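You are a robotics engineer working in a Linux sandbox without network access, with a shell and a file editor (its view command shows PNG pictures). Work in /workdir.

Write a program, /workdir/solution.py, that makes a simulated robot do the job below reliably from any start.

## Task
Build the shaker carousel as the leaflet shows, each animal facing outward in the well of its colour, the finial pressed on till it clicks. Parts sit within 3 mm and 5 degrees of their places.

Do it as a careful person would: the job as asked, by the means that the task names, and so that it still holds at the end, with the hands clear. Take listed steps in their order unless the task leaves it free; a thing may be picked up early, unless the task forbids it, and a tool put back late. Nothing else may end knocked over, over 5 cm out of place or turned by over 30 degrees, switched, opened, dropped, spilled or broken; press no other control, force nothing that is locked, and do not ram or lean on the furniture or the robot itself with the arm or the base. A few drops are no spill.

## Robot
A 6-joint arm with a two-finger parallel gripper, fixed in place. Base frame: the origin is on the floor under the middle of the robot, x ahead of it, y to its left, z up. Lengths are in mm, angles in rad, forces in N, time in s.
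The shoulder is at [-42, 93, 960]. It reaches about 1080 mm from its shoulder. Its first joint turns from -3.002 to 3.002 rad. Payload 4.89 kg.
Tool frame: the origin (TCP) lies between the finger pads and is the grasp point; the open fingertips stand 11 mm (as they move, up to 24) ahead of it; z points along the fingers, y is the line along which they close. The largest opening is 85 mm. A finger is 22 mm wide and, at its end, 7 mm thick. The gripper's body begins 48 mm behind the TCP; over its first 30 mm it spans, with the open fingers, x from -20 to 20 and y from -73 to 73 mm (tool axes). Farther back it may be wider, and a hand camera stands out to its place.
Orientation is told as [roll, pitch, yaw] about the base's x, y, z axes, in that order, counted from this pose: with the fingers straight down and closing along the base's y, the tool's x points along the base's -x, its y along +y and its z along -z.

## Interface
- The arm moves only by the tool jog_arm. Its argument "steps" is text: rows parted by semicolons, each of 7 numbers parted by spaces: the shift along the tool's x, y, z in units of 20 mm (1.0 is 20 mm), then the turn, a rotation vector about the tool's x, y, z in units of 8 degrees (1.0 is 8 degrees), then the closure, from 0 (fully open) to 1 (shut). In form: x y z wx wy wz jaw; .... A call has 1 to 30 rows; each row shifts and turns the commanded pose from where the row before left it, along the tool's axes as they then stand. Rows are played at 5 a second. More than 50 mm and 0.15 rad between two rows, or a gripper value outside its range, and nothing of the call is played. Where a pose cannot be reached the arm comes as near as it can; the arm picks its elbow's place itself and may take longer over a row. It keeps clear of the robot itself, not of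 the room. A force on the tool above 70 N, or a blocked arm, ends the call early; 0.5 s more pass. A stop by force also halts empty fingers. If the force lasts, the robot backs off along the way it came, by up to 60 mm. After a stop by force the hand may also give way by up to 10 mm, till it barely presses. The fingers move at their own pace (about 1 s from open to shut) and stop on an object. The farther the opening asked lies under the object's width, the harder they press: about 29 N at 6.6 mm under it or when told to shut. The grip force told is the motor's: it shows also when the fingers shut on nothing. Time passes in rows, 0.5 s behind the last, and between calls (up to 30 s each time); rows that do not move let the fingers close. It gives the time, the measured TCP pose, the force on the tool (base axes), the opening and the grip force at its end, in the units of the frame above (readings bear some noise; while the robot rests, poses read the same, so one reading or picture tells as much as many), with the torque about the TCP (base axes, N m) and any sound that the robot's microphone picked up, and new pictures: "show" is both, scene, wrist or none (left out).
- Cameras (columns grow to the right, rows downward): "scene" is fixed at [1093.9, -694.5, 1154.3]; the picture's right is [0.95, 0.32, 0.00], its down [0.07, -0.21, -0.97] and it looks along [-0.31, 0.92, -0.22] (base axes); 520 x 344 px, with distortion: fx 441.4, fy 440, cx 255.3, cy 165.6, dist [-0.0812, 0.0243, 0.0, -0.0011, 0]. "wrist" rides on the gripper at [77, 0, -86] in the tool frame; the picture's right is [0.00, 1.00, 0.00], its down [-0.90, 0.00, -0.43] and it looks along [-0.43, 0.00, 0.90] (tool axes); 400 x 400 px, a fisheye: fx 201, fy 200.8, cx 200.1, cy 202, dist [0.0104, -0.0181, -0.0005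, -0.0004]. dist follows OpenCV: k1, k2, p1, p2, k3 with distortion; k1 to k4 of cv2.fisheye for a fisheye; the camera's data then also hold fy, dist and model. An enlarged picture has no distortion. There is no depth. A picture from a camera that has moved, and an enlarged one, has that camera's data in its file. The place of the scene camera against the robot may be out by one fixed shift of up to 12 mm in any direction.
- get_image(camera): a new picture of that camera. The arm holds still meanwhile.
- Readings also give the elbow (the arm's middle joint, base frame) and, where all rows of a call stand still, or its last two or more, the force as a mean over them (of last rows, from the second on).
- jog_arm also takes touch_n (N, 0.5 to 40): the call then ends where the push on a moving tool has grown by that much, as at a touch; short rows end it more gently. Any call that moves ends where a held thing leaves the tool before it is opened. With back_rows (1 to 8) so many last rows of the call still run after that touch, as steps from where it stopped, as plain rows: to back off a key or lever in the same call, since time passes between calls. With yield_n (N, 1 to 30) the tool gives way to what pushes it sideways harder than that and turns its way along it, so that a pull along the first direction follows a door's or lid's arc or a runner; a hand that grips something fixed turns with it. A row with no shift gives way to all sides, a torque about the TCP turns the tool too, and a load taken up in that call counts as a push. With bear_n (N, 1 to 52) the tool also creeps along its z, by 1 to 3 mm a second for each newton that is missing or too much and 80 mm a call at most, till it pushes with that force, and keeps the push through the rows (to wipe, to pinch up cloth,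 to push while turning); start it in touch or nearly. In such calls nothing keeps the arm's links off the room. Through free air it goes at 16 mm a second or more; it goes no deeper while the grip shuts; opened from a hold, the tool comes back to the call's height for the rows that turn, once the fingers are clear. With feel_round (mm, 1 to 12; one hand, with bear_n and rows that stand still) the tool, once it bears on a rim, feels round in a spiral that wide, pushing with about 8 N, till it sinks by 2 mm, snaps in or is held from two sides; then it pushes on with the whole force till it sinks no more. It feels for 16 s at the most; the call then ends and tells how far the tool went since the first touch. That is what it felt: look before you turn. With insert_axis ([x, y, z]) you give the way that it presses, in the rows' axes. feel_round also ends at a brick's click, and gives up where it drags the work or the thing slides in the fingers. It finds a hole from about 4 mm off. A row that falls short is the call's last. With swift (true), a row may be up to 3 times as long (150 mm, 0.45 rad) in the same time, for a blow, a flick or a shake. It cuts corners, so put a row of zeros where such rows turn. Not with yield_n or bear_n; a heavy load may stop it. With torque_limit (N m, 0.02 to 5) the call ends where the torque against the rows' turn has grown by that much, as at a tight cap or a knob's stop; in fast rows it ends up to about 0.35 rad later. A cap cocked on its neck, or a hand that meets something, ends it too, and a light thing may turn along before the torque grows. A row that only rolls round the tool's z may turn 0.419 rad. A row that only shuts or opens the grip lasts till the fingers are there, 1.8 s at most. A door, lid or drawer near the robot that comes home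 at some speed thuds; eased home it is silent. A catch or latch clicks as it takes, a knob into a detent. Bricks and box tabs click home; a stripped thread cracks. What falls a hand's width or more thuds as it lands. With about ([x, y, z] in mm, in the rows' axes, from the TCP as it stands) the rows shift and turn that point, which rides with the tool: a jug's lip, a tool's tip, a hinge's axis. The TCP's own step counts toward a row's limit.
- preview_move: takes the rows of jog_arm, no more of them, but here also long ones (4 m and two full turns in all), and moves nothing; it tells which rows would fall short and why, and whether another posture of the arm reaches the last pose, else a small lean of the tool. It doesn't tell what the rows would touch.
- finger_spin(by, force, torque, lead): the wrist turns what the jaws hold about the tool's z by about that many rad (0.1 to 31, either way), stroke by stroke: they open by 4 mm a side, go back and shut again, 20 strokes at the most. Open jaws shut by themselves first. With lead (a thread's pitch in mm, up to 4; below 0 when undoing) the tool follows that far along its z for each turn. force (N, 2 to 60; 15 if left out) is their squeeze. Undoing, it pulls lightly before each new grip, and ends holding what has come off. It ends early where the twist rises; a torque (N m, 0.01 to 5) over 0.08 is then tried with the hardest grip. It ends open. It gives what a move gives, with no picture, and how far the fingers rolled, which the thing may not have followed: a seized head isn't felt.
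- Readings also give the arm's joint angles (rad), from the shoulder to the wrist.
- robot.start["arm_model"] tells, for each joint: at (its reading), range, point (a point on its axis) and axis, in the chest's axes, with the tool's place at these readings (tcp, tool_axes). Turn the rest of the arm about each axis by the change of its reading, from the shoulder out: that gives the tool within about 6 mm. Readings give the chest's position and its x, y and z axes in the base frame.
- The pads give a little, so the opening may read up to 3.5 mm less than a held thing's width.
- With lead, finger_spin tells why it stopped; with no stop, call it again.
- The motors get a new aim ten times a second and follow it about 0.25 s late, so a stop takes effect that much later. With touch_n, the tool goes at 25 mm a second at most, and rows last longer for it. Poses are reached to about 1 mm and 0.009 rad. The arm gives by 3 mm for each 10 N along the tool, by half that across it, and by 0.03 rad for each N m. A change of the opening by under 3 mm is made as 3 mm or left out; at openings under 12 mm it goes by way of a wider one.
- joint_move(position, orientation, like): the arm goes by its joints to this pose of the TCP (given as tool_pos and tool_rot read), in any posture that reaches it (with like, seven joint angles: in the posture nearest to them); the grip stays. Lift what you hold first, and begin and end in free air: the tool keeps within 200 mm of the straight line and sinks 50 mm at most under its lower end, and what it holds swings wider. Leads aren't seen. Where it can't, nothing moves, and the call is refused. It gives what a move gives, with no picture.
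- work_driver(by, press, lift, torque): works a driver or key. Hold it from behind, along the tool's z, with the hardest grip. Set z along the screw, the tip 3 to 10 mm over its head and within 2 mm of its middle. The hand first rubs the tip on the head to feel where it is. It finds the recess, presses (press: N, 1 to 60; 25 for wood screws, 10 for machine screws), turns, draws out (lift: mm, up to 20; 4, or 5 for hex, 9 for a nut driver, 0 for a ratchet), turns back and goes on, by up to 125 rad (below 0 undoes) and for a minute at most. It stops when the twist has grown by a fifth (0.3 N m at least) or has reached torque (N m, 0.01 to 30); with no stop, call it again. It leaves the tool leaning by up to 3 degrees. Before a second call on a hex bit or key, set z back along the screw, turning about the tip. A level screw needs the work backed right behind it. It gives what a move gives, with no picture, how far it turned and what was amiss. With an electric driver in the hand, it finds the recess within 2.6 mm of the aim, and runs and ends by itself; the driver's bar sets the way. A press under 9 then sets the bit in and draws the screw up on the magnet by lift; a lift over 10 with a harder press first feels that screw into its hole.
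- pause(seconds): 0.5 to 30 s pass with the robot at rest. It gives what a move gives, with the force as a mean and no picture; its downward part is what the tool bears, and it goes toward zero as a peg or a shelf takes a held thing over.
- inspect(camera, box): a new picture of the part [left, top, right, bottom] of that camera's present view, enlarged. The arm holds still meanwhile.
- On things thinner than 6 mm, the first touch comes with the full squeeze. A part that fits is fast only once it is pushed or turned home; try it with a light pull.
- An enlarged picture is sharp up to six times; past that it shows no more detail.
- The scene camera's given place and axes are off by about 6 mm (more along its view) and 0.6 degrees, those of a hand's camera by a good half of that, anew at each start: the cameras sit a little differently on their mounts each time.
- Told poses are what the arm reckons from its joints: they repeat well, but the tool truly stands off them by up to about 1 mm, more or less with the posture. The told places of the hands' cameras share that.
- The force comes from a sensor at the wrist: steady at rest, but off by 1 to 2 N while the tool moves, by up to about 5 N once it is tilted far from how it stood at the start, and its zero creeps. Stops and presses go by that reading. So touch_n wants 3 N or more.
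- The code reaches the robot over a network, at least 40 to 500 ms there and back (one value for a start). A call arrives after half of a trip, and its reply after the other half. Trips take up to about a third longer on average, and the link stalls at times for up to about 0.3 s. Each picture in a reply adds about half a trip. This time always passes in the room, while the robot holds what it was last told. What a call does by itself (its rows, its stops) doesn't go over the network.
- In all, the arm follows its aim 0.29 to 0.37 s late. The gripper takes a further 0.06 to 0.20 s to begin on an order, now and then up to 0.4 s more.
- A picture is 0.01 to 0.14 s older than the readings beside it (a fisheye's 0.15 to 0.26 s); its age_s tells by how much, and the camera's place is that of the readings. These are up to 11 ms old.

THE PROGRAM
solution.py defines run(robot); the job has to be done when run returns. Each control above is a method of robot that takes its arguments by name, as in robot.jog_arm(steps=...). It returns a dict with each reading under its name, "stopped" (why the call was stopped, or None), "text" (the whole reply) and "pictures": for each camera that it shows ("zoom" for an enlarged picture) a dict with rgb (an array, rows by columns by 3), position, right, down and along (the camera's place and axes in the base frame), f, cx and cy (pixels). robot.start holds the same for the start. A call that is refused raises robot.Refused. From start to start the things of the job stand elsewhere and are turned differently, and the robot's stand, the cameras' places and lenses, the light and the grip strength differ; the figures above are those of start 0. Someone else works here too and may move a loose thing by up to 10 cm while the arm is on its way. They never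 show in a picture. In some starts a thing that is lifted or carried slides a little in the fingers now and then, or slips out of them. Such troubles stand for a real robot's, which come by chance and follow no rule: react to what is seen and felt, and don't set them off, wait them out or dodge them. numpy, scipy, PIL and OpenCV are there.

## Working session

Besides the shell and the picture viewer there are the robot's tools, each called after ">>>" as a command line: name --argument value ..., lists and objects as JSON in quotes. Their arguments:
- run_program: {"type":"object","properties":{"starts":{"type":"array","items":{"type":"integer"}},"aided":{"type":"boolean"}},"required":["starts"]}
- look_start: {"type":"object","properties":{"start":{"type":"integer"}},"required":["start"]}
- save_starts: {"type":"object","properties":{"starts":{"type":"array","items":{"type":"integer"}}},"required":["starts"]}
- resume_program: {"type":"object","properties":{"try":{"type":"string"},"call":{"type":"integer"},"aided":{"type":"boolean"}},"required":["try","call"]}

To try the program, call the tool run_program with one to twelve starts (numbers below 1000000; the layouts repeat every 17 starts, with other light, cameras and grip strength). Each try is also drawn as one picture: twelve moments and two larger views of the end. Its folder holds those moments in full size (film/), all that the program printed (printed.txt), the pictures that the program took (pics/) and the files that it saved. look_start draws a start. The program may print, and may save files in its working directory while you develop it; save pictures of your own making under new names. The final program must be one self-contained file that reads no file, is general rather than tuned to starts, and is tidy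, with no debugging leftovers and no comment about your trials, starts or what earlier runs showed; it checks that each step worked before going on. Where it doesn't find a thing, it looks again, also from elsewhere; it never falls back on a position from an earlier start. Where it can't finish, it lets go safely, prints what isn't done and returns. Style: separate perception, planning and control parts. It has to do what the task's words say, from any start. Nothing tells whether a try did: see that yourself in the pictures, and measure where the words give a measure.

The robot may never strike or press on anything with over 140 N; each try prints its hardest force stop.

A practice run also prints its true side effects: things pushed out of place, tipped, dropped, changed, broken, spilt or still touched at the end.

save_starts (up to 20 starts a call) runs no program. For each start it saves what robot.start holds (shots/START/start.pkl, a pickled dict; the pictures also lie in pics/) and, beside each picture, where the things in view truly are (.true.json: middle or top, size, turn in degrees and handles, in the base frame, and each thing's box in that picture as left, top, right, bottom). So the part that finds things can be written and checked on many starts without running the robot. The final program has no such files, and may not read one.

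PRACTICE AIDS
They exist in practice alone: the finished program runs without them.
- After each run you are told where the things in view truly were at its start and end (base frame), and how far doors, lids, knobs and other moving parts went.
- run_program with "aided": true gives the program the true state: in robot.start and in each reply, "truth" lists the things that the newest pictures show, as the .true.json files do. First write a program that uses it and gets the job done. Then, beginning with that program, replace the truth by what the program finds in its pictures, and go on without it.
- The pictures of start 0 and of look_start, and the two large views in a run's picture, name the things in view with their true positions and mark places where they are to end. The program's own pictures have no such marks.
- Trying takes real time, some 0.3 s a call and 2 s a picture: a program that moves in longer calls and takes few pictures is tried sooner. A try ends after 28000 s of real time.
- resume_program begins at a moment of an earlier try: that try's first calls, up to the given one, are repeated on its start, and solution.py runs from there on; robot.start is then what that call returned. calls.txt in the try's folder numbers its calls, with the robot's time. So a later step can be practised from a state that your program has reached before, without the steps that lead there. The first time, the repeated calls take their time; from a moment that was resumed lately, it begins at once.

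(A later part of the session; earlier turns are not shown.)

```bash
cd /workdir; sed -n '/=== add finial/,$p' runs/022_start35/log.txt | grep -v "picture sweep" | grep -Ev "jog_arm (9|1[0-9]|30|2[0-9])  .*1(07|08)[0-9]\.[0-9]\] " | cut -c1-200 | awk 'NR<16 || (NR>70 && NR<110)' | sed 's/ \+/ /g'; echo; sed -n '/=== add large tray/,$p' runs/022_start47/log.txt | cut -c1-210 | sed 's/ \+/ /g' | head -75
```

```text
[421 p114 65s] === add finial
[421 p114 65s] transfer finial ('lean 90 dir 0 open 38', [-18.2, -0.0, 14.2])
[422 p114 65s] jog_arm 2 [562.2, 586.9, 1028.7] F [1.3, 0.5, -0.7] w 38.2 
[423 p114 66s] jog_arm 26 [235.9, 695.0, 881.0] F [-0.7, 0.3, -0.7] w 38.2 
[424 p115 66s] picture confirm:finial
[424 p115 66s] track confirm finial sup 0.57 at [252. 689.9 751.7] d [-1.6 -1.7 -2. ] rot [1.7 1.2 0.3]
[424 p115 66s] refine confirm finial sup 0.44 at [252.8 690.3 755.1] d [0.3 0.5 1.4] rot [-0.5 -0.2 -0.1]
[425 p115 66s] jog_arm 4 [235.8, 696.2, 804.5] F [-0.8, 0.3, -0.9] w 38.2 
[426 p115 66s] jog_arm 7 touch_n=6 [235.6, 696.0, 770.0] F [-0.8, -0.3, -0.5] w 38.2 
[427 p115 66s] jog_arm 2 [235.6, 696.0, 770.0] F [-0.6, -0.1, -0.2] w 21.6 
[428 p115 66s] jog_arm 5 [235.8, 696.3, 799.9] F [-0.6, -0.2, -2.1] w 21.6 
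[429 p116 66s] picture measure_load:finial
[429 p116 66s] track measure_load sup 0.56 at [252.5 691.4 783.5] d [-0.5 0.8 -1.5] rot [-0.8 0.8 -0.1]
[430 p116 67s] jog_arm 28 [318.0, 681.0, 955.6] F [-1.0, 0.4, -1.3] w 0.0 heard: thud | stopped in row 10: the held thing left the tool (meas)
[431 p116 67s] jog_arm 2 [317.8, 681.1, 955.6] F [-1.1, 0.6, -1.2] w 0.0 
[457 p127 88s] jog_arm 24 [408.9, 598.6, 1002.0] F [0.1, 0.1, -0.7] w 40.0 
[458 p128 88s] picture look_at:red dog
[458 p128 89s] track measure_built small tray sup 0.52 at [569.9 594.6 864. ] d [-0.3 0.5 -0.5] rot [-0. 0. 0.1]
[458 p128 89s] track sits_right red dog sup 0.44 at [518.3 598.6 870.1] d [ 1.4 0.4 -0.4] rot [-0.1 -0. 0.1]
[458 p128 89s] CHECK red dog True [-1.3 -0.5 -0.4] [0.1 0. ]
[459 p128 90s] jog_arm 9 [477.1, 699.7, 997.2] F [-0.9, -0.9, -1.6] w 40.0 
[460 p129 90s] picture look_at:purple owl
[460 p129 90s] track measure_built small tray sup 0.41 at [570.6 594.1 864. ] d [ 0.7 -0.5 -0.5] rot [0. 0. 0.3]
[460 p129 91s] track sits_right purple owl sup 0.51 at [573.5 648.1 870.2] d [-0.5 1. -0.3] rot [-0.1 -0.1 -0.6]
[460 p129 91s] CHECK purple owl True [ 0.9 0.5 -0.3] [ 0.2 -0.9]
[461 p129 92s] jog_arm 20 [544.3, 462.1, 1021.7] F [0.2, 1.2, 0.0] w 40.0 
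[462 p130 92s] picture look_at:teal bear
[462 p130 93s] track measure_built small tray sup 0.47 at [569.6 594.6 864.3] d [-1. 0.5 -0.2] rot [-0. 0.1 -0.3]
[462 p130 93s] track sits_right teal bear sup 0.51 at [566. 540.7 871.1] d [ 0. -0.9 0.3] rot [ 0.1 0.1 -0.1]
[462 p130 93s] CHECK teal bear True [0.9 0.1 0.3] [ 0.3 -1.1]
[483 p140 97s] jog_arm 27 [394.9, 561.9, 910.7] F [-0.9, 0.2, -0.8] w 40.0 
[484 p141 97s] picture look_at:finial
[484 p141 97s] search identify finial sup 0.30 at [458.8 531. 740.8] d [ 4.1 -0.1 0. ] rot [ 0. -0. -0.1]
[484 p141 97s] search identify finial sup 0.64 at [450.5 536. 753.4] d [ 9. -2.7 -0.3] rot [ 1.5 -0. 0.2]
[485 p141 98s] jog_arm 16 [421.8, 473.3, 906.5] F [-0.6, 0.7, -0.3] w 40.0 
[486 p142 98s] picture look_at:finial
[486 p142 98s] refine cross_check finial sup 0.48 at [449.6 536.4 754.2] d [-0.7 0.2 0.5] rot [ 0.1 -0.2 0.1]
[486 p142 98s] === add finial
[486 p142 98s] transfer finial None
[486 p142 99s] transfer finial None
[486 p142 100s] transfer finial ('lean 97 dir -270 open 47', [-13.6, -12.5, 12.5])
[487 p142 100s] jog_arm 2 [421.8, 473.3, 906.5] F [-0.4, 0.9, -0.4] w 46.8 
[488 p142 100s] jog_arm 29 [455.7, 517.2, 876.7] F [1.1, 0.9, 0.8] w 46.8 
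[489 p143 100s] picture confirm:finial
[489 p143 100s] track confirm finial sup 0.55 at [449.3 535.7 752.1] d [-0.3 -0.7 -2.2] rot [-0. -1.2 -0. ]
[489 p143 100s] refine confirm finial sup 0.55 at [449.8 535.9 753.7] d [0.6 0.4 0.2] rot [ 0.1 1.2 -0. ]
[490 p143 100s] jog_arm 4 [456.7, 517.5, 800.9] F [1.0, 0.8, 0.9] w 46.8 
[491 p143 100s] jog_arm 8 touch_n=6 [455.6, 516.1, 784.6] F [-1.5, -1.0, 1.9] w 47.2 stopped in row 6: TOUCH (line)
[491 p143 100s] TROUBLE the fingers met something at the finial
[492 p143 100s] jog_arm 2 [455.7, 516.3, 785.5] F [-1.7, -1.2, 2.8] w 47.2 
[493 p143 100s] jog_arm 7 [456.6, 517.7, 887.0] F [1.0, 1.1, 0.5] w 46.8 
[516 p154 105s] jog_arm 30 [394.3, 561.2, 914.7] F [-0.8, -0.3, -0.7] w 46.8 
[517 p154 105s] jog_arm 1 [394.3, 561.0, 914.6] F [-1.4, -0.3, -1.0] w 46.8 
[518 p155 105s] picture look_at:finial

[ 97 p40 15s] === add large tray
[ 97 p40 15s] transfer finial None
[ 97 p40 16s] transfer finial ('lean 102 dir -180 open 38', [-15.2, 0.1, 5.4])
[ 98 p40 16s] jog_arm 2 [746.3, 197.8, 806.3] F [0.3, 0.2, -0.3] w 38.2 
[ 99 p40 16s] jog_arm 12 [594.0, 282.4, 878.7] F [0.3, 0.6, 0.4] w 38.2 
[100 p41 16s] picture confirm:finial
[100 p41 16s] track confirm finial sup 0.51 at [602.8 284.3 751.6] d [ 0.8 0.3 -1.6] rot [0.2 0.3 0. ]
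[100 p41 16s] refine confirm finial sup 0.51 at [602.5 284. 752.8] d [ 0.3 -0.1 -0.8] rot [ 0.1 -0.1 0. ]
[101 p41 16s] jog_arm 4 [594.9, 281.3, 801.5] F [0.5, 0.3, 0.2] w 38.2 
[102 p41 16s] jog_arm 8 touch_n=6 [594.3, 281.3, 766.8] F [0.3, 0.6, -0.1] w 38.2 
[103 p41 16s] jog_arm 2 [594.4, 281.3, 767.0] F [0.2, 0.6, -0.1] w 21.6 
[104 p41 16s] jog_arm 5 [594.0, 281.4, 796.5] F [-0.1, 0.4, -0.6] w 21.6 
[105 p42 16s] picture measure_load:finial
[105 p42 16s] track measure_load sup 0.49 at [602.6 284.4 781.4] d [ 0.5 0.4 -0.9] rot [ 0.2 -1.9 0. ]
[106 p42 16s] jog_arm 19 [579.8, 324.6, 807.8] F [0.4, 0.5, -0.4] w 21.6 
[107 p43 16s] picture measure_load:finial
[107 p43 16s] track measure_load sup 0.53 at [586.8 318.5 792.4] d [ 0.1 -0. -0.4] rot [-0.1 -1.9 -0. ]
[108 p43 16s] jog_arm 10 touch_n=4 [578.4, 324.7, 773.5] F [0.0, 0.4, -0.3] w 21.6 
[109 p43 16s] jog_arm 10 touch_n=4 [578.7, 324.5, 767.3] F [0.6, 0.6, 0.2] w 21.6 stopped in row 8: TOUCH (line)
[110 p43 16s] jog_arm 2 [578.7, 324.6, 767.3] F [0.2, 0.4, 0.4] w 21.6 
[111 p43 16s] jog_arm 2 [578.6, 324.6, 767.3] F [0.4, 0.6, 0.5] w 37.4 
[112 p43 16s] jog_arm 4 [579.3, 323.9, 801.5] F [0.0, 0.4, -0.1] w 37.4 
[113 p43 17s] jog_arm 11 [510.9, 357.1, 903.5] F [0.5, -0.3, 0.4] w 37.4 
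[114 p44 17s] picture look_at:finial
[114 p44 17s] search identify finial sup 0.16 at [573.7 328.9 740.2] d [-1.4 0. 0. ] rot [0. 0. 0.]
[114 p44 17s] search identify finial sup 0.55 at [586. 318.7 752.1] d [-0.7 -0.5 -1. ] rot [ 2.6 -4.4 0.3]
[115 p44 17s] jog_arm 16 [536.4, 270.8, 903.9] F [0.5, 1.1, -0.1] w 37.4 
[116 p45 17s] picture look_at:finial
[116 p45 17s] refine cross_check finial sup 0.50 at [585.1 318.9 753.6] d [-0.3 -0.1 0.6] rot [0.8 2.6 0.1]
[116 p45 17s] === add large tray
[116 p45 17s] transfer large tray ('lean 0 dir -158 open 48', [0.0, 0.0, 36.6])
[117 p45 17s] jog_arm 2 [536.4, 270.8, 903.9] F [0.7, 1.2, -0.2] w 47.5 
[118 p45 17s] jog_arm 14 [813.7, 454.2, 876.3] F [0.4, 0.6, 0.4] w 47.5 
[119 p46 17s] picture confirm:large tray
[119 p46 17s] track confirm large tray sup 0.67 at [814.6 453.5 740.8] d [ 0.1 0.3 -0. ] rot [-0. 0. -0.]
[119 p46 17s] refine confirm large tray sup 0.66 at [814.6 453.3 740.8] d [-0. -0.2 -0. ] rot [-0. 0. -0.]
[120 p46 18s] jog_arm 4 [815.3, 453.1, 804.6] F [0.3, 0.4, 0.4] w 47.5 
[121 p46 18s] jog_arm 6 touch_n=6 [815.4, 453.3, 777.4] F [0.2, 0.5, 0.5] w 47.5 
[122 p46 18s] jog_arm 2 [815.4, 453.3, 777.5] F [0.2, 0.8, 0.6] w 31.3 
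[123 p46 18s] jog_arm 5 [815.2, 453.0, 807.5] F [0.4, 0.4, -2.0] w 30.2 
[124 p47 18s] picture measure_load:large tray
[124 p47 18s] track measure_load sup 0.35 at [814.5 452.9 770.6] d [ 0.1 -0.1 -0.2] rot [-0.2 -0.3 0.3]
[124 p47 19s] search measure_load sup 0.39 at [817.4 451.8 765.2] d [ 3. -1.2 -1.6] rot [ 2.9 -4.8 0.7]
[125 p47 20s] jog_arm 20 [764.0, 197.8, 1024.8] F [0.1, 0.2, -1.3] w 30.2 
[126 p48 20s] picture look_at:foot
[126 p48 20s] track measure_built foot sup 0.58 at [747.3 197.9 740.5] d [ 0. 0.2 -0.4] rot [-0.1 -0.1 -0.4]
[127 p48 20s] jog_arm 11 [741.7, 199.6, 876.3] F [0.6, 0.5, -1.6] w 30.2 
[128 p49 20s] picture line_up:large tray
[128 p49 21s] track holds_as_before sup 0.44 at [747.5 198.7 835.6] d [-0. 0.6 1.2] rot [1.2 2.3 0.3]
[129 p49 21s] jog_arm 1 touch_n=5 [741.1, 199.0, 876.4] F [0.6, 0.5, -1.5] w 30.2 
[130 p49 21s] jog_arm 3 touch_n=4.5 [741.2, 199.3, 862.7] F [0.5, 0.5, -1.2] w 30.2 
[131 p49 21s] jog_arm 9 touch_n=3.5 [741.5, 199.3, 854.4] F [0.4, -0.1, -1.1] w 30.2 
[132 p49 21s] jog_arm 14 touch_n=4.5 [742.0, 198.8, 852.8] F [0.2, 0.5, -1.2] w 30.2 stopped in row 3: TOUCH (line)
[133 p49 21s] jog_arm 2 [741.5, 198.7, 852.9] F [0.6, 0.0, 0.0] w 30.2 
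[134 p49 21s] jog_arm 13 touch_n=4.5 [742.0, 198.1, 852.2] F [2.8, -0.2, -0.5] w 30.2 stopped in row 3: TOUCH (line)
[135 p49 21s] jog_arm 2 [741.9, 198.1, 852.3] F [2.3, -1.3, -0.1] w 30.2 
[136 p49 21s] jog_arm 10 bear_n=8 feel_round=4 [744.6, 196.9, 841.2] F [1.3, 1.0, -0.1] w 30.2 went: [2.9, -1.2, -11.1] | stopped in row 10: it sank and bears again, or is held from two sides (meas)
[137 p49 21s] jog_arm 9 touch_n=4.5 [744.7, 196.9, 840.7] F [1.3, 0.9, -1.5] w 30.2 stopped in row 3: TOUCH (line)
[138 p49 21s] jog_arm 2 [744.7, 196.9, 840.7] F [0.4, 0.8, -2.7] w 30.2 
[139 p49 21s] jog_arm 13 [745.1, 197.1, 905.2] F [0.7, 0.5, -1.8] w 30.2 
[140 p49 21s] jog_arm 2 [745.1, 197.1, 905.1] F [0.8, 0.4, -1.8] w 30.2 
[141 p49 22s] jog_arm 12 [762.4, 190.4, 1025.3] F [-0.3, -0.8, -1.1] w 30.2 
[142 p50 22s] picture look_at:foot
[142 p50 22s] track measure_built foot sup 0.64 at [747.2 198.3 740.6] d [-0.2 0.4 0.1] rot [-0. -0.1 0.2]
[143 p50 23s] jog_arm 13 [741.8, 199.1, 876.3] F [0.2, 0.7, -1.5] w 30.2 
[144 p51 23s] picture line_up:large tray
[144 p51 23s] track holds_as_before sup 0.44 at [747.5 198.3 835.7] d [-0. 0.7 1.4] rot [1.3 2.3 0.4]
[145 p51 23s] jog_arm 1 touch_n=5 [741.9, 199.1, 875.9] F [0.4, 0.6, -1.3] w 30.2 
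[146 p51 23s] jog_arm 3 touch_n=4.5 [741.8, 198.7, 863.1] F [0.8, 0.4, -1.5] w 30.2 
[147 p51 23s] jog_arm 9 touch_n=3.5 [742.2, 199.2, 854.2] F [0.6, 0.7, -1.0] w 30.2 
[148 p51 23s] jog_arm 14 touch_n=4.5 [742.1, 199.1, 852.8] F [0.4, 0.3, -1.4] w 30.2 stopped in row 3: TOUCH (line)
[149 p51 23s] jog_arm 2 [742.1, 199.3, 852.8] F [1.8, -1.9, -0.2] w 30.2 
[150 p51 23s] jog_arm 13 touch_n=4.5 [742.2, 199.4, 852.7] F [0.8, -1.3, -0.9] w 30.2 stopped in row 3: TOUCH (line)
[151 p51 23s] jog_arm 2 [742.3, 199.4, 852.7] F [0.4, -0.9, -0.9] w 30.2 
[152 p51 23s] jog_arm 10 bear_n=8 feel_round=6 [744.2, 197.7, 842.1] F [0.6, -0.1, 0.9] w 30.2 went: [2.2, -0.8, -10.1] | stopped in row 10: it sank and bears again, or is held from two sides (meas)
```

```bash
cd /workdir; ls; wc -l dev/*.py; cat dev/build.sh; cat dev/p1_geometry.py dev/p2_kit.py dev/p2b_robot.py
```

```text
dev
pics
runs
shots
solution.py
start0
tmp
    15 dev/collect.py
    42 dev/d.py
   145 dev/devlib.py
     4 dev/ed.py
    51 dev/fitan.py
    90 dev/harness.py
    89 dev/lib0.py
   259 dev/p1_geometry.py
   181 dev/p2_kit.py
   111 dev/p2b_robot.py
   256 dev/p3_perception.py
   112 dev/p3b_survey.py
   284 dev/p3c_bench.py
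   260 dev/p4_planning.py
   157 dev/p5_control.py
   219 dev/p6a_scout.py
   272 dev/p6b_builder.py
    14 dev/x_drop.py
     9 dev/x_nopress.py
  2570 total
#!/bin/bash
# usage: build.sh [extra files appended after the parts]
cd /workdir
cat dev/p1_geometry.py dev/p2_kit.py dev/p2b_robot.py dev/p3*.py $(ls dev/p4*.py 2>/dev/null) dev/p5_control.py $(ls dev/p6*.py 2>/dev/null) "$@" > solution.py
python3 -c "import ast;ast.parse(open('solution.py').read())"
"""Builds the shaker carousel as its leaflet shows.

Parts of this file: geometry, the kit's shapes, perception, planning, control, and the job itself.
Lengths are in mm, angles in rad. A pose is a 4 x 4 matrix. A part's frame lies in the middle of its
underside, with z along its axis and, for an animal, x the way that it faces.
"""
import re
from collections import Counter
from dataclasses import dataclass, field
from functools import cached_property, lru_cache
from itertools import product

import cv2
import numpy as np
from scipy import ndimage
from scipy.optimize import linear_sum_assignment
from scipy.spatial import cKDTree
from scipy.spatial.transform import Rotation

# ======================================================================================================
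# Geometry
# ======================================================================================================

UP = np.array([0.0, 0.0, 1.0])


def norm(v):
    return np.sqrt(np.einsum("...i,...i", v, v))


def unit(v):
    v = np.asarray(v, float)
    return v / (norm(v)[..., None] + 1e-12)


def wrap(angle):
    return (angle + np.pi) % (2 * np.pi) - np.pi


def heading(angle):
    return np.array([np.cos(angle), np.sin(angle), 0.0])


def azimuth(v):
    return np.arctan2(v[1], v[0])


def turn(vector):
    return Rotation.from_rotvec(vector).as_matrix()


def turn_vector(matrix):
    return Rotation.from_matrix(matrix).as_rotvec()


def frame(position=(0, 0, 0), axes=np.eye(3)):
    pose = np.eye(4)
    pose[:3, :3], pose[:3, 3] = axes, position
    return pose


def standing(position, yaw=0.0):
    return frame(position, turn(yaw * UP))


def shifted(pose, shift):
    return frame(pose[:3, 3] + shift, pose[:3, :3])


def raised(pose, height):
    return shifted(pose, height * UP)


def turned_about(pose, point, vector):
    axes = turn(vector)
    return frame(point + axes @ (pose[:3, 3] - point), axes @ pose[:3, :3])


def inverse(pose):
    return frame(-pose[:3, :3].T @ pose[:3, 3], pose[:3, :3].T)


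def apply(pose, points):
    return np.asarray(points, float) @ pose[:3, :3].T + pose[:3, 3]


def yaw_of(pose):
    return np.arctan2(pose[1, 0] - pose[0, 1], pose[0, 0] + pose[1, 1])


def tilt_of(pose):
    return np.arccos(np.clip(pose[2, 2], -1, 1))


def across(axis):
    """Two unit vectors square to an axis and to each other."""
    first = unit(np.cross(axis, UP if abs(axis[2]) < 0.9 else [0, 1, 0]))
    return first, np.cross(axis, first)


def circle(count):
    angles = np.arange(count) * 2 * np.pi / count
    return np.stack([np.cos(angles), np.sin(angles)], 1)


class Ball:
    """An ellipsoid, pitched about y, then rolled about x and turned about z (degrees)."""

    def __init__(self, x, y, z, rx, ry, rz, pitch=0.0, roll=0.0, yaw=0.0):
        self.centre, self.radii = np.array([x, y, z], float), np.array([rx, ry, rz], float)
        self.axes = Rotation.from_euler("yxz", [pitch, roll, yaw], degrees=True).as_matrix()
        self.circle = circle(int(np.clip(5 * self.radii.mean(), 8, 64)))

    def outline(self, eye):
        eye = (eye - self.centre) @ self.axes / self.radii
        first, second = across(unit(eye))
        size = np.sqrt(max(1 - 1 / (eye @ eye), 0))
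        points = eye / (eye @ eye) + size * self.circle @ [first, second]
        tangents = self.circle @ [second, -first]
        return self.centre + points * self.radii @ self.axes.T, tangents * self.radii @ self.axes.T

    def hides(self, points, eye):
        scale = self.axes / (self.radii - 0.1)
        start, way = (points - self.centre) @ scale, (eye - points) @ scale
        share = np.clip(-(start * way).sum(1) / (way * way).sum(1), 0, 1)
        return norm(start + share[:, None] * way) < 1

    def skin(self, spacing):
        count = int(4 * np.pi * self.radii.mean() ** 2 / spacing ** 2) + 6
        height = (np.arange(count) + 0.5) * 2 / count - 1
        angle, ring = np.arange(count) * 2.399963, np.sqrt(1 - height ** 2)
        sphere = np.stack([ring * np.cos(angle), ring * np.sin(angle), height], 1)
        return self.centre + sphere * self.radii @ self.axes.T


class Cone:
    """A cylinder or a cut cone between two points. Ends that blend into other solids show no rim."""

    def __init__(self, x0, y0, z0, r0, x1, y1, z1, r1, rims=True):
        self.start, end = np.array([x0, y0, z0], float), np.array([x1, y1, z1], float)
        self.length, self.axis = norm(end - self.start), unit(end - self.start)
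        self.radius, self.slope = r0, (r1 - r0) / self.length
        self.plane = np.array(across(self.axis))
        self.rims = [Ring(*centre, r, self.axis) for centre, r in ((self.start, r0), (end, r1)) if rims]
        self.stations = np.arange(1, self.length - 0.5, 1.5)[:, None]

    def outline(self, eye):
        curves = [(np.zeros((0, 3)),) * 2] + [rim.outline(eye) for rim in self.rims]
        side = self.plane @ (eye - self.start)
        cosine = (self.radius + self.slope * (eye - self.start) @ self.axis) / (norm(side) + 1e-9)
        if abs(cosine) < 1:
            for angle in azimuth(side) + np.arccos(cosine) * np.array([-1, 1]):
                out = heading(angle)[:2] @ self.plane
                line = self.axis + self.slope * out
                points = self.start + self.radius * out + self.stations * line
                curves.append((points, np.broadcast_to(line, points.shape)))
        return [np.vstack(column) for column in zip(*curves)]

    def hides(self, points, eye):
        start, way = points - self.start, eye - points
        height, climb = start @ self.axis, way @ self.axis + 1e-9
        ends = np.sort([(0.05 - height) / climb, (self.length - 0.05 - height) / climb], 0)
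        enter, leave = np.maximum(ends[0], 0), np.minimum(ends[1], 1)
        side, drift = start @ self.plane.T, way @ self.plane.T
        radius, growth = self.radius - 0.1 + self.slope * height, self.slope * climb
        a = (drift * drift).sum(1) - growth ** 2
        b = (side * drift).sum(1) - radius * growth
        shares = np.array([enter, leave, np.clip(-b / (a + 1e-12), enter, leave)])
        outside = a * shares ** 2 + 2 * b * shares + (side * side).sum(1) - radius ** 2
        return (enter < leave) & (outside.min(0) < 0)

    def skin(self, spacing):
        end = self.radius + self.slope * self.length
        steps = int(self.length * np.hypot(1, self.slope) / spacing) + 2
        levels = [(h, self.radius + self.slope * h) for h in np.linspace(0, self.length, steps)]
        levels += [(self.length, r) for r in np.arange(end - spacing, 0, -spacing)]
        return np.vstack([self.start + h * self.axis + r * circle(int(6.3 * r / spacing) + 4) @ self.plane
                          for h, r in levels])


class Cup(Cone):
    """An upright ring wall round a floor."""

    def __init__(self, x, y, floor, rim, inner, outer):
        super().__init__(x, y, floor, outer, x, y, rim, outer)
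        self.inner = inner
        self.rims += [Ring(x, y, floor, inner), Ring(x, y, rim, inner)]

    def hides(self, points, eye):
        start, way = points - self.start, eye - points
        leaving = start + way * np.maximum((self.length - start[:, 2:]) / way[:, 2:], 0)
        through_mouth = np.maximum(norm(start[:, :2]), norm(leaving[:, :2])) < self.inner + 0.1
        return super().hides(points, eye) & ~through_mouth


class Ring:
    """A circular edge that hides nothing: the mouth of a hole, the border of a stripe."""

    def __init__(self, x, y, z, radius, axis=UP):
        first, second = across(axis)
        around = circle(int(np.clip(4 * radius, 12, 72)))
        self.points = [x, y, z] + radius * around @ [first, second]
        self.tangents = around @ [second, -first]

    def outline(self, eye):
        return self.points, self.tangents


class Line:
    """A straight edge that hides nothing."""

    def __init__(self, x0, y0, z0, x1, y1, z1):
        self.points = np.linspace([x0, y0, z0], [x1, y1, z1], 14)
        self.tangents = np.broadcast_to(self.points[1] - self.points[0], self.points.shape)

    def outline(self, eye):
        return self.points, self.tangents


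class Box:
    """A box along the axes of its frame."""

    def __init__(self, low, high):
        self.low, self.high = np.minimum(low, high), np.maximum(low, high)

    def hides(self, points, eye):
        way = eye - points + 1e-9
        ends = np.sort([(self.low - points) / way, (self.high - points) / way], 0)
        return np.maximum(ends[0].max(1), 0) < np.minimum(ends[1].min(1), 1)

    def skin(self, spacing):
        """Only the corners, whatever the spacing."""
        return np.stack(np.meshgrid(*zip(self.low, self.high)), -1).reshape(-1, 3)

    def distance(self, points):
        """Distance of points from the box; below zero inside it."""
        beyond = np.maximum(self.low - points, points - self.high)
        return norm(np.maximum(beyond, 0)) + np.minimum(beyond.max(1), 0)


class Shape:
    """A rigid thing made of solids, with further edges drawn on them."""

    def __init__(self, solids, marks=()):
        self.solids, self.marks = list(solids), list(marks)
        self.skin = np.vstack([solid.skin(4.0) for solid in self.solids])
        self.height, self.radius = self.skin[:, 2].max(), norm(self.skin[:, :2]).max()
        self.middle = UP * (self.height + self.skin[:, 2].min()) / 2
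        self.reach = norm(self.skin - self.middle).max()

    def hides(self, points, eye):
        return np.any([solid.hides(points, eye) for solid in self.solids], 0)

    def outline(self, eye):
        """The edges seen from a point of the shape's frame, as points and tangents."""
        curves = [piece.outline(eye) for piece in self.solids + self.marks]
        points, tangents = (np.vstack(column) for column in zip(*curves))
        seen = ~self.hides(points, eye)
        return points[seen], unit(tangents[seen])


# ======================================================================================================
# The kit
# ======================================================================================================

def lathe(*levels, rims=True):
    """A turned body from its radius at several heights."""
    return [Cone(0, 0, z0, r0, 0, 0, z1, r1, rims) for (z0, r0), (z1, r1) in zip(levels, levels[1:])]


def pair(x, y, z, rx, ry, rz, pitch=0.0, roll=0.0):
    """An ellipsoid and its mirror image."""
    return [Ball(x, side * y, z, rx, ry, rz, pitch, side * roll) for side in (1, -1)]


def limbs(x0, y0, z0, r0, x1, y1, z1, r1):
    """A cone and its mirror image."""
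    return [Cone(x0, side * y0, z0, r0, x1, side * y1, z1, r1, False) for side in (1, -1)]


def shaker(*solids):
    return Shape(lathe((0, 18.4), (6.8, 18.4)) + list(solids))


def sitting(*solids):
    """The body that cat, dog and fox share."""
    return shaker(
        Ball(0, 0, 21.8, 17.6, 16.8, 16.6), *lathe((25.5, 17.2), (53.3, 9.5), rims=False),
        Ball(3.1, 0, 63.2, 12.2, 13.4, 12.5), *pair(14.7, 5.9, 67.5, 1.2, 1.4, 1.4),
        *pair(13.6, 7, 26.6, 3.7, 4.3, 15.4), *pair(15.2, 8.9, 11.8, 6.7, 4.8, 4.3),
        *pair(-1.2, 13.4, 18.1, 9.6, 5.1, 11.4, 0, -4), *solids)


def column(radius, height, pin, top):
    stripes = [Ring(0, 0, z, radius) for z in (6.9, 11.4, height - 12.6, height - 8.1)]
    return Shape(lathe((0, radius), (height - 0.5, radius)) + lathe((height - 0.5, pin), (top - 0.7, pin)),
                 stripes + [Ring(0, 0, 0, 4.7)])


def ring_of_wells(radius, *paints):
    """The frames of a tray's wells, anticlockwise: x points outward."""
    angles = np.arange(len(paints)) * 2 * np.pi / len(paints)
    return {paint: standing(radius * heading(angle) + UP * WELL_FLOOR, angle) for paint, angle in zip(paints, angles)}


def tray(radius, hole, wells):
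    walls = [Cup(*pose[:2, 3], WELL_FLOOR, WELL_RIM, 19.5, 24.6) for pose in wells.values()]
    return Shape(lathe((0, radius), (WELL_FLOOR, radius)) + lathe((WELL_FLOOR, 16), (27.9, 16)) + walls,
                 [Ring(0, 0, 27.9, hole)])


def canopy():
    stripes = [Line(*(82 * way + 8.1 * UP), *(32 * way + 17.9 * UP))
               for way in map(heading, np.arange(16) * np.pi / 8)]
    return Shape(lathe((0, 84.2), (7.7, 84.2), (21.4, 14.2), (34.7, 14.2)), stripes + [Ring(0, 0, 34.7, 3.8)])


def finial():
    knob = lathe((11, 10.9), (14.3, 5), (19.5, 8.2), rims=False) + lathe((22.5, 8.1), (27, 5.9), rims=False)
    return Shape(lathe((0, 10.9), (11, 10.9)) + knob + [Ball(0, 0, 21, 8.6, 8.6, 4.5), Ball(0, 0, 26, 5.9, 5.9, 5.3)],
                 [Ring(0, 0, 0, 4.3)])


@dataclass(eq=False, repr=False)
class Part:
    name: str
    shape: Shape
    colour: tuple                       # red, green and blue, as shares of the table's
    grip: tuple = None                  # lowest and highest level for the pads, and the width there
    carrier: "Part" = None              # the part that it rests on
    seat: np.ndarray = None             # its pose on that part
    lead_in: float = 0.0                # how far above its seat it meets the pin or the well's rim
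    folds: int = 0                      # its edges look the same so many times in a turn; 0: always
    spots: list = field(default_factory=list)       # places and colours that tell those turns apart
    is_animal: bool = False

    @property
    def is_disc(self):
        return self.shape.radius > 50

    @property
    def storey(self):
        """The height of its underside in the finished carousel."""
        return self.carrier.storey + self.seat[2, 3] if self.carrier else 0.0


WELL_FLOOR, WELL_RIM = 6.5, 11.5
LARGE_WELLS = ring_of_wells(85.0, "white", "pink", "orange", "blue", "brown", "green", "black")
SMALL_WELLS = ring_of_wells(53.1, "yellow", "purple", "red", "teal")

POINTED_EARS = limbs(1.6, 8.1, 70.7, 5, 1.6, 10.7, 81.1, 0.4)
THIN_TAIL = Cone(-17.7, 9.4, 21.5, 2.3, -15.2, 6.5, 39.7, 2.3, False)
CAT = sitting(Ball(13.6, 0, 60, 4.4, 7.1, 5.3), Ball(18, 0, 61.9, 1.9, 1.8, 2), *POINTED_EARS, THIN_TAIL)
DOG = sitting(Ball(14.6, 0, 60.1, 8.9, 6.6, 5.5), Ball(24.1, 0, 61.8, 1.9, 1.8, 2),
              *pair(1.5, 14.4, 62.5, 6.4, 2.9, 10.2), THIN_TAIL)
FOX = sitting(Ball(15.5, 0, 60.6, 8.7, 3.9, 4, -3), Ball(24.1, 0, 61.8, 1.9, 1.8, 2), *POINTED_EARS,
              Ball(-15.1, 7.9, 29.4, 4.3, 5.7, 19.5), Ball(-14.6, 8, 45.7, 3.5, 4, 6.2))
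HEN = shaker(
    Ball(-1.5, 0, 22.5, 17.4, 15.2, 14.4), *pair(-1.7, 13.8, 25.3, 12.9, 3.1, 7.9, 3, -4),
    Ball(9.6, 0, 41.9, 7.2, 7.4, 14.5), Ball(10.2, 0, 55.1, 7.7, 7, 7.3), Ball(18.7, 0, 55.1, 2.9, 1.5, 1.2),
    Ball(17.7, 0, 48.8, 1.4, 1.3, 3.5), Ball(6.4, 0, 62.7, 2.4, 1.3, 3.6), Ball(10.5, 0, 64.3, 2.4, 1.3, 3.6),
    Ball(14.7, 0, 62.7, 2.4, 1.3, 3.6), *pair(14.5, 5.7, 57, 1.3, 1.2, 1.4),
    Ball(-16.2, 0, 38.4, 3.4, 2.2, 11.1, -10), *pair(-15.6, 5.1, 36.6, 3.7, 2.1, 11.3, -13, -13))
PIG = shaker(
    Ball(-3.2, 0, 27.2, 16.1, 13.3, 12.9), Ball(10.7, 0, 30.7, 8.4, 8.9, 9), Ball(18.9, 0, 29.2, 2.2, 4.7, 3.5),
    *pair(16.3, 3.9, 35.6, 1.3, 1.4, 1.3), *pair(10.5, 6.7, 40.2, 1.8, 2.9, 4, 0, -19),
    *limbs(8, 6.8, 6, 3.1, 8, 6.8, 21, 3.1), *limbs(-11.5, 6.6, 6, 3.1, -11.5, 6.6, 21, 3.1),
    Ball(-20.3, 0, 31.3, 2.4, 0.8, 2.7))
RABBIT = shaker(
    Ball(-2.7, 0, 20.7, 14.9, 13.2, 14.3), Ball(4.4, 0, 25.2, 7.9, 10, 11.1), Ball(9.4, 0, 39.2, 10, 8.6, 8),
    Ball(18.6, 0, 40.5, 1.2, 1.2, 1.2), *pair(4, 4.4, 57.9, 2.1, 3, 14, -14, -7),
    *pair(-4, 11.3, 17, 10.6, 4.6, 9), *pair(10.6, 6.5, 10.8, 6.3, 3.6, 3.4), Ball(-17.5, 0, 17.5, 4.2, 4.3, 4.3))
BEAR = shaker(
    Ball(-1.6, 0, 27.9, 13.1, 14.6, 19.8), Cone(-1.3, 0, 6, 10.8, -1.1, 0, 13.5, 11, False),
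    *lathe((42.8, 10.5), (46, 10.7), rims=False), Ball(0.7, 0, 56.8, 11.4, 12.8, 12.1),
    Ball(11.6, 0, 53.7, 5.1, 5.4, 4.4), Ball(16.2, 0, 55.3, 2, 1.9, 1.9), *pair(11.4, 4.8, 61, 1.4, 1.3, 1.3),
    *pair(0, 9.6, 67.4, 2.2, 4.1, 4.3), *pair(5, 13.6, 34.4, 3.9, 3.7, 10.4, -28),
    *pair(8.7, 9.6, 13, 8.5, 5.2, 5.2), Ball(9.8, 0, 28, 3.4, 8.8, 11.9))
OWL = shaker(
    *lathe((6.8, 12.4), (19.2, 16), (49, 15.3), rims=False), Ball(0, 0, 49.5, 15.2, 15.1, 17),
    *pair(2.4, 9.8, 64.6, 2.2, 2.2, 5.9, 0, -25), *pair(13.3, 6.5, 51.3, 2.4, 6.7, 6.8),
    *pair(15.2, 6.4, 51.2, 1.6, 3.6, 3.6), Ball(16.3, 0, 44.8, 1.8, 1.5, 3.7),
    *pair(-2.6, 15.1, 30.8, 9.3, 3, 15.7), *pair(13.1, 4.8, 9, 3.7, 3.2, 2.5))

WOOD = (1.34, 0.97, 0.61)
PAINTS = {
    "white": (1.16, 0.98, 0.86), "pink": (1.27, 0.78, 0.76), "orange": (0.94, 0.51, 0.30),
    "blue": (0.44, 0.51, 0.66), "brown": (0.57, 0.40, 0.32), "green": (0.53, 0.61, 0.38),
    "black": (0.29, 0.27, 0.27), "yellow": (1.09, 0.82, 0.37), "purple": (0.63, 0.43, 0.58),
    "red": (0.74, 0.32, 0.28), "teal": (0.41, 0.57, 0.53)}


def level(height):
    return frame(UP * height)


def animal(name, shape, grip, carrier):
    paint = name.split()[0]
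    return Part(name, shape, PAINTS[paint], grip, carrier, {**LARGE_WELLS, **SMALL_WELLS}[paint],
                lead_in=WELL_RIM - WELL_FLOOR, folds=1, is_animal=True)


def well_spots(wells):
    return [(pose[:3, 3], PAINTS[paint]) for paint, pose in wells.items()]


FOOT = Part("foot", Shape(lathe((0, 95), (14.7, 95), (20, 90.1)) + lathe((20, 3.9), (75.5, 3.9))),
            (0.74, 0.44, 0.30))
BEARING = Part("bearing", Shape(lathe((0, 21), (9.6, 21)), [Ring(0, 0, 9.6, 4.5)]), (1.23, 0.86, 0.32),
               (2.5, 10, 42), FOOT, level(20), 56)
LARGE_TRAY = Part("large tray", tray(113, 4.2, LARGE_WELLS), WOOD,
                  (13, 28, 32), BEARING, level(10), 46, 7, well_spots(LARGE_WELLS))
THICK_COLUMN = Part("thick column", column(14.9, 66, 4.8, 112), (0.81, 0.38, 0.32),
                    (46, 66, 30), LARGE_TRAY, level(28), 18)
SMALL_TRAY = Part("small tray", tray(79.8, 4.9, SMALL_WELLS), WOOD,
                  (13, 28, 32), THICK_COLUMN, level(66), 46, 4, well_spots(SMALL_WELLS))
THIN_COLUMN = Part("thin column", column(12.4, 64, 3.8, 109), (0.45, 0.50, 0.59),
                   (43, 64, 25), SMALL_TRAY, level(28), 18)
CANOPY = Part("canopy", canopy(), (1.10, 0.70, 0.60), (23, 35, 28.4), THIN_COLUMN, level(64), 45, 16,
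              [(60 * heading((index + 0.5) * np.pi / 8) + 12.4 * UP, PAINTS[("red", "white")[index % 2]])
               for index in range(16)])
FINIAL = Part("finial", finial(), (0.79, 0.58, 0.27), (4, 13, 22), CANOPY, level(35), 10)

# In this order the shakers keep their tray nearly balanced.
LOWER_SHAKERS = [
    animal("white hen", HEN, (12, 34, 33.5), LARGE_TRAY),
    animal("blue rabbit", RABBIT, (10, 30, 31.5), LARGE_TRAY),
    animal("green owl", OWL, (16, 45, 36), LARGE_TRAY),
    animal("pink pig", PIG, (16, 38, 26.6), LARGE_TRAY),
    animal("brown bear", BEAR, (18, 44, 34.5), LARGE_TRAY),
    animal("black cat", CAT, (14, 32, 37), LARGE_TRAY),
    animal("orange fox", FOX, (14, 32, 37), LARGE_TRAY)]
UPPER_SHAKERS = [
    animal("yellow hen", HEN, (12, 34, 33.5), SMALL_TRAY),
    animal("red dog", DOG, (14, 32, 37), SMALL_TRAY),
    animal("purple owl", OWL, (16, 45, 36), SMALL_TRAY),
    animal("teal bear", BEAR, (18, 44, 34.5), SMALL_TRAY)]
STEPS = [BEARING, LARGE_TRAY, *LOWER_SHAKERS, THICK_COLUMN, SMALL_TRAY, *UPPER_SHAKERS, THIN_COLUMN, CANOPY, FINIAL]
PARTS = [FOOT] + STEPS
DECKS = {FOOT: 20.0, LARGE_TRAY: WELL_FLOOR, SMALL_TRAY: WELL_FLOOR, CANOPY: 13.0}     # where a fallen thing may rest


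# ======================================================================================================
# The robot's body
# ======================================================================================================

FULL_OPENING = 85.2
PAD_WIDTH, PAD_LENGTH = 22.0, 37.5
FINGERS_DOWN = np.diag([-1.0, 1.0, -1.0])


def tool_axes(yaw, lean=0.0):
    """Fingers down, then leant towards the heading yaw; the camera is on the side away from it."""
    return turn(yaw * UP) @ turn([0, -lean, 0]) @ FINGERS_DOWN


def fingertip(opening):
    """How far the fingertips stand ahead of the TCP."""
    return np.sqrt(57.5 ** 2 - (opening / 2 - 5.7) ** 2) - 33


@lru_cache(None)
def hand(opening):
    """The gripper without its camera, in the tool frame."""
    gap, tip = opening / 2, fingertip(opening)
    boxes = [Box([-20, -42, -100], [20, 42, -47]), Box([-38, -38, -200], [38, 38, -95]),
             Box([-56, -20, -120], [-30, 20, -80])]
    for side in (1, -1):
        boxes += [Box([-11, side * gap, tip], [11, side * (gap + 7.5), tip - 7]),
                  Box([-11, side * gap, tip - 7], [11, side * (gap + 14), tip - PAD_LENGTH]),
                  Box([-19, side * gap, tip - PAD_LENGTH], [19, side * (gap + 15), tip - 58]),
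                  Box([-15, side * (gap + 15), tip - 43], [15, side * (gap + 34), tip - 58]),
                  Box([-20, side * gap * 0.75, tip - 58], [20, side * (63 + opening / 8), -82])]
    return Shape(boxes)


CAMERA = Shape([Box([35, -15, -125], [96, 15, -79])])


@dataclass
class Posture:
    swing: float
    pitch: float                        # of the wrist
    bend: float
    roll: float
    span: float                         # from the shoulder to the wrist
    joints: np.ndarray                  # their places, from the elbow on

    @property
    def angles(self):
        return np.array([self.swing, self.pitch, self.bend, self.roll])

    @property
    def room(self):
        """How far the arm is from the nearest of its limits: 0 is at the limit, 1 is a safe margin."""
        rooms = [2.95 - abs(self.swing), 1.63 - abs(self.pitch - 0.275), 1.27 - abs(self.bend - np.pi / 2),
                 3.05 - abs(self.roll)]
        return min(min(rooms) / 0.05, (816 - self.span) / 8, (self.span - 290) / 8)


class Linkage:
    """The arm's joints, elbow up."""

    UPPER_ARM, FOREARM, SIDESTEP, WRIST, TOOL = 425.0, 392.0, 134.0, 100.0, 242.0
    THICKNESS = 50.0

    def __init__(self, start):
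        self.shoulder = np.array(start["chest position"]) + start["arm_model"]["point"][0]

    def bearing(self, point):
        return azimuth(point - self.shoulder)

    def radius(self, point):
        return norm((point - self.shoulder)[..., :2])

    def point(self, bearing, radius, height):
        return np.append((self.shoulder + radius * heading(bearing))[:2], height)

    def solve(self, pose):
        x, _, z = pose[:3, :3].T
        wrist = pose[:3, 3] - self.TOOL * z - self.shoulder
        swing = azimuth(wrist) - np.arcsin(min(self.SIDESTEP / norm(wrist[:2]), 1))
        ahead, side = heading(swing), heading(swing + np.pi / 2)
        link = unit(np.cross(z, side))
        knuckle = wrist - self.WRIST * link
        span = np.hypot(knuckle @ ahead, knuckle[2])
        rise = np.arctan2(knuckle[2], knuckle @ ahead) + np.arccos(np.clip(
            (span ** 2 + self.UPPER_ARM ** 2 - self.FOREARM ** 2) / (2 * span * self.UPPER_ARM), -1, 1))
        elbow = self.UPPER_ARM * (np.cos(rise) * ahead + np.sin(rise) * UP)
        joints = self.shoulder + [elbow, knuckle - self.SIDESTEP * side, knuckle, wrist]
        return Posture(swing, np.arctan2(link[2], link @ ahead), np.arccos(side @ z),
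                       np.arctan2(np.cross(x, link) @ z, -link @ x), span, joints)

    def reaches(self, pose, room=1.0):
        return self.solve(pose).room > room

    @staticmethod
    def axes(swing, pitch, bend, roll):
        side = heading(swing + np.pi / 2)
        link = np.cos(pitch) * heading(swing) + np.sin(pitch) * UP
        z = np.cos(bend) * side + np.sin(bend) * np.cross(side, link)
        x = -np.cos(roll) * link - np.sin(roll) * np.cross(z, link)
        return np.column_stack([x, np.cross(z, x), z])

    def sweep(self, first, last):
        """Poses from one to the other, swinging about the arm's stand, the wrist within its range."""
        angles = [self.solve(pose).angles for pose in (first, last)]
        places = [np.array([self.bearing(p), self.radius(p), p[2]]) for p in (first[:3, 3], last[:3, 3])]
        count = int(max(norm(last[:3, 3] - first[:3, 3]) / 15, np.abs(angles[1] - angles[0]).max() / 0.1)) + 2
        return [frame(self.point(*place), self.axes(*turns))
                for place, turns in zip(np.linspace(*places, count), np.linspace(*angles, count))]
```

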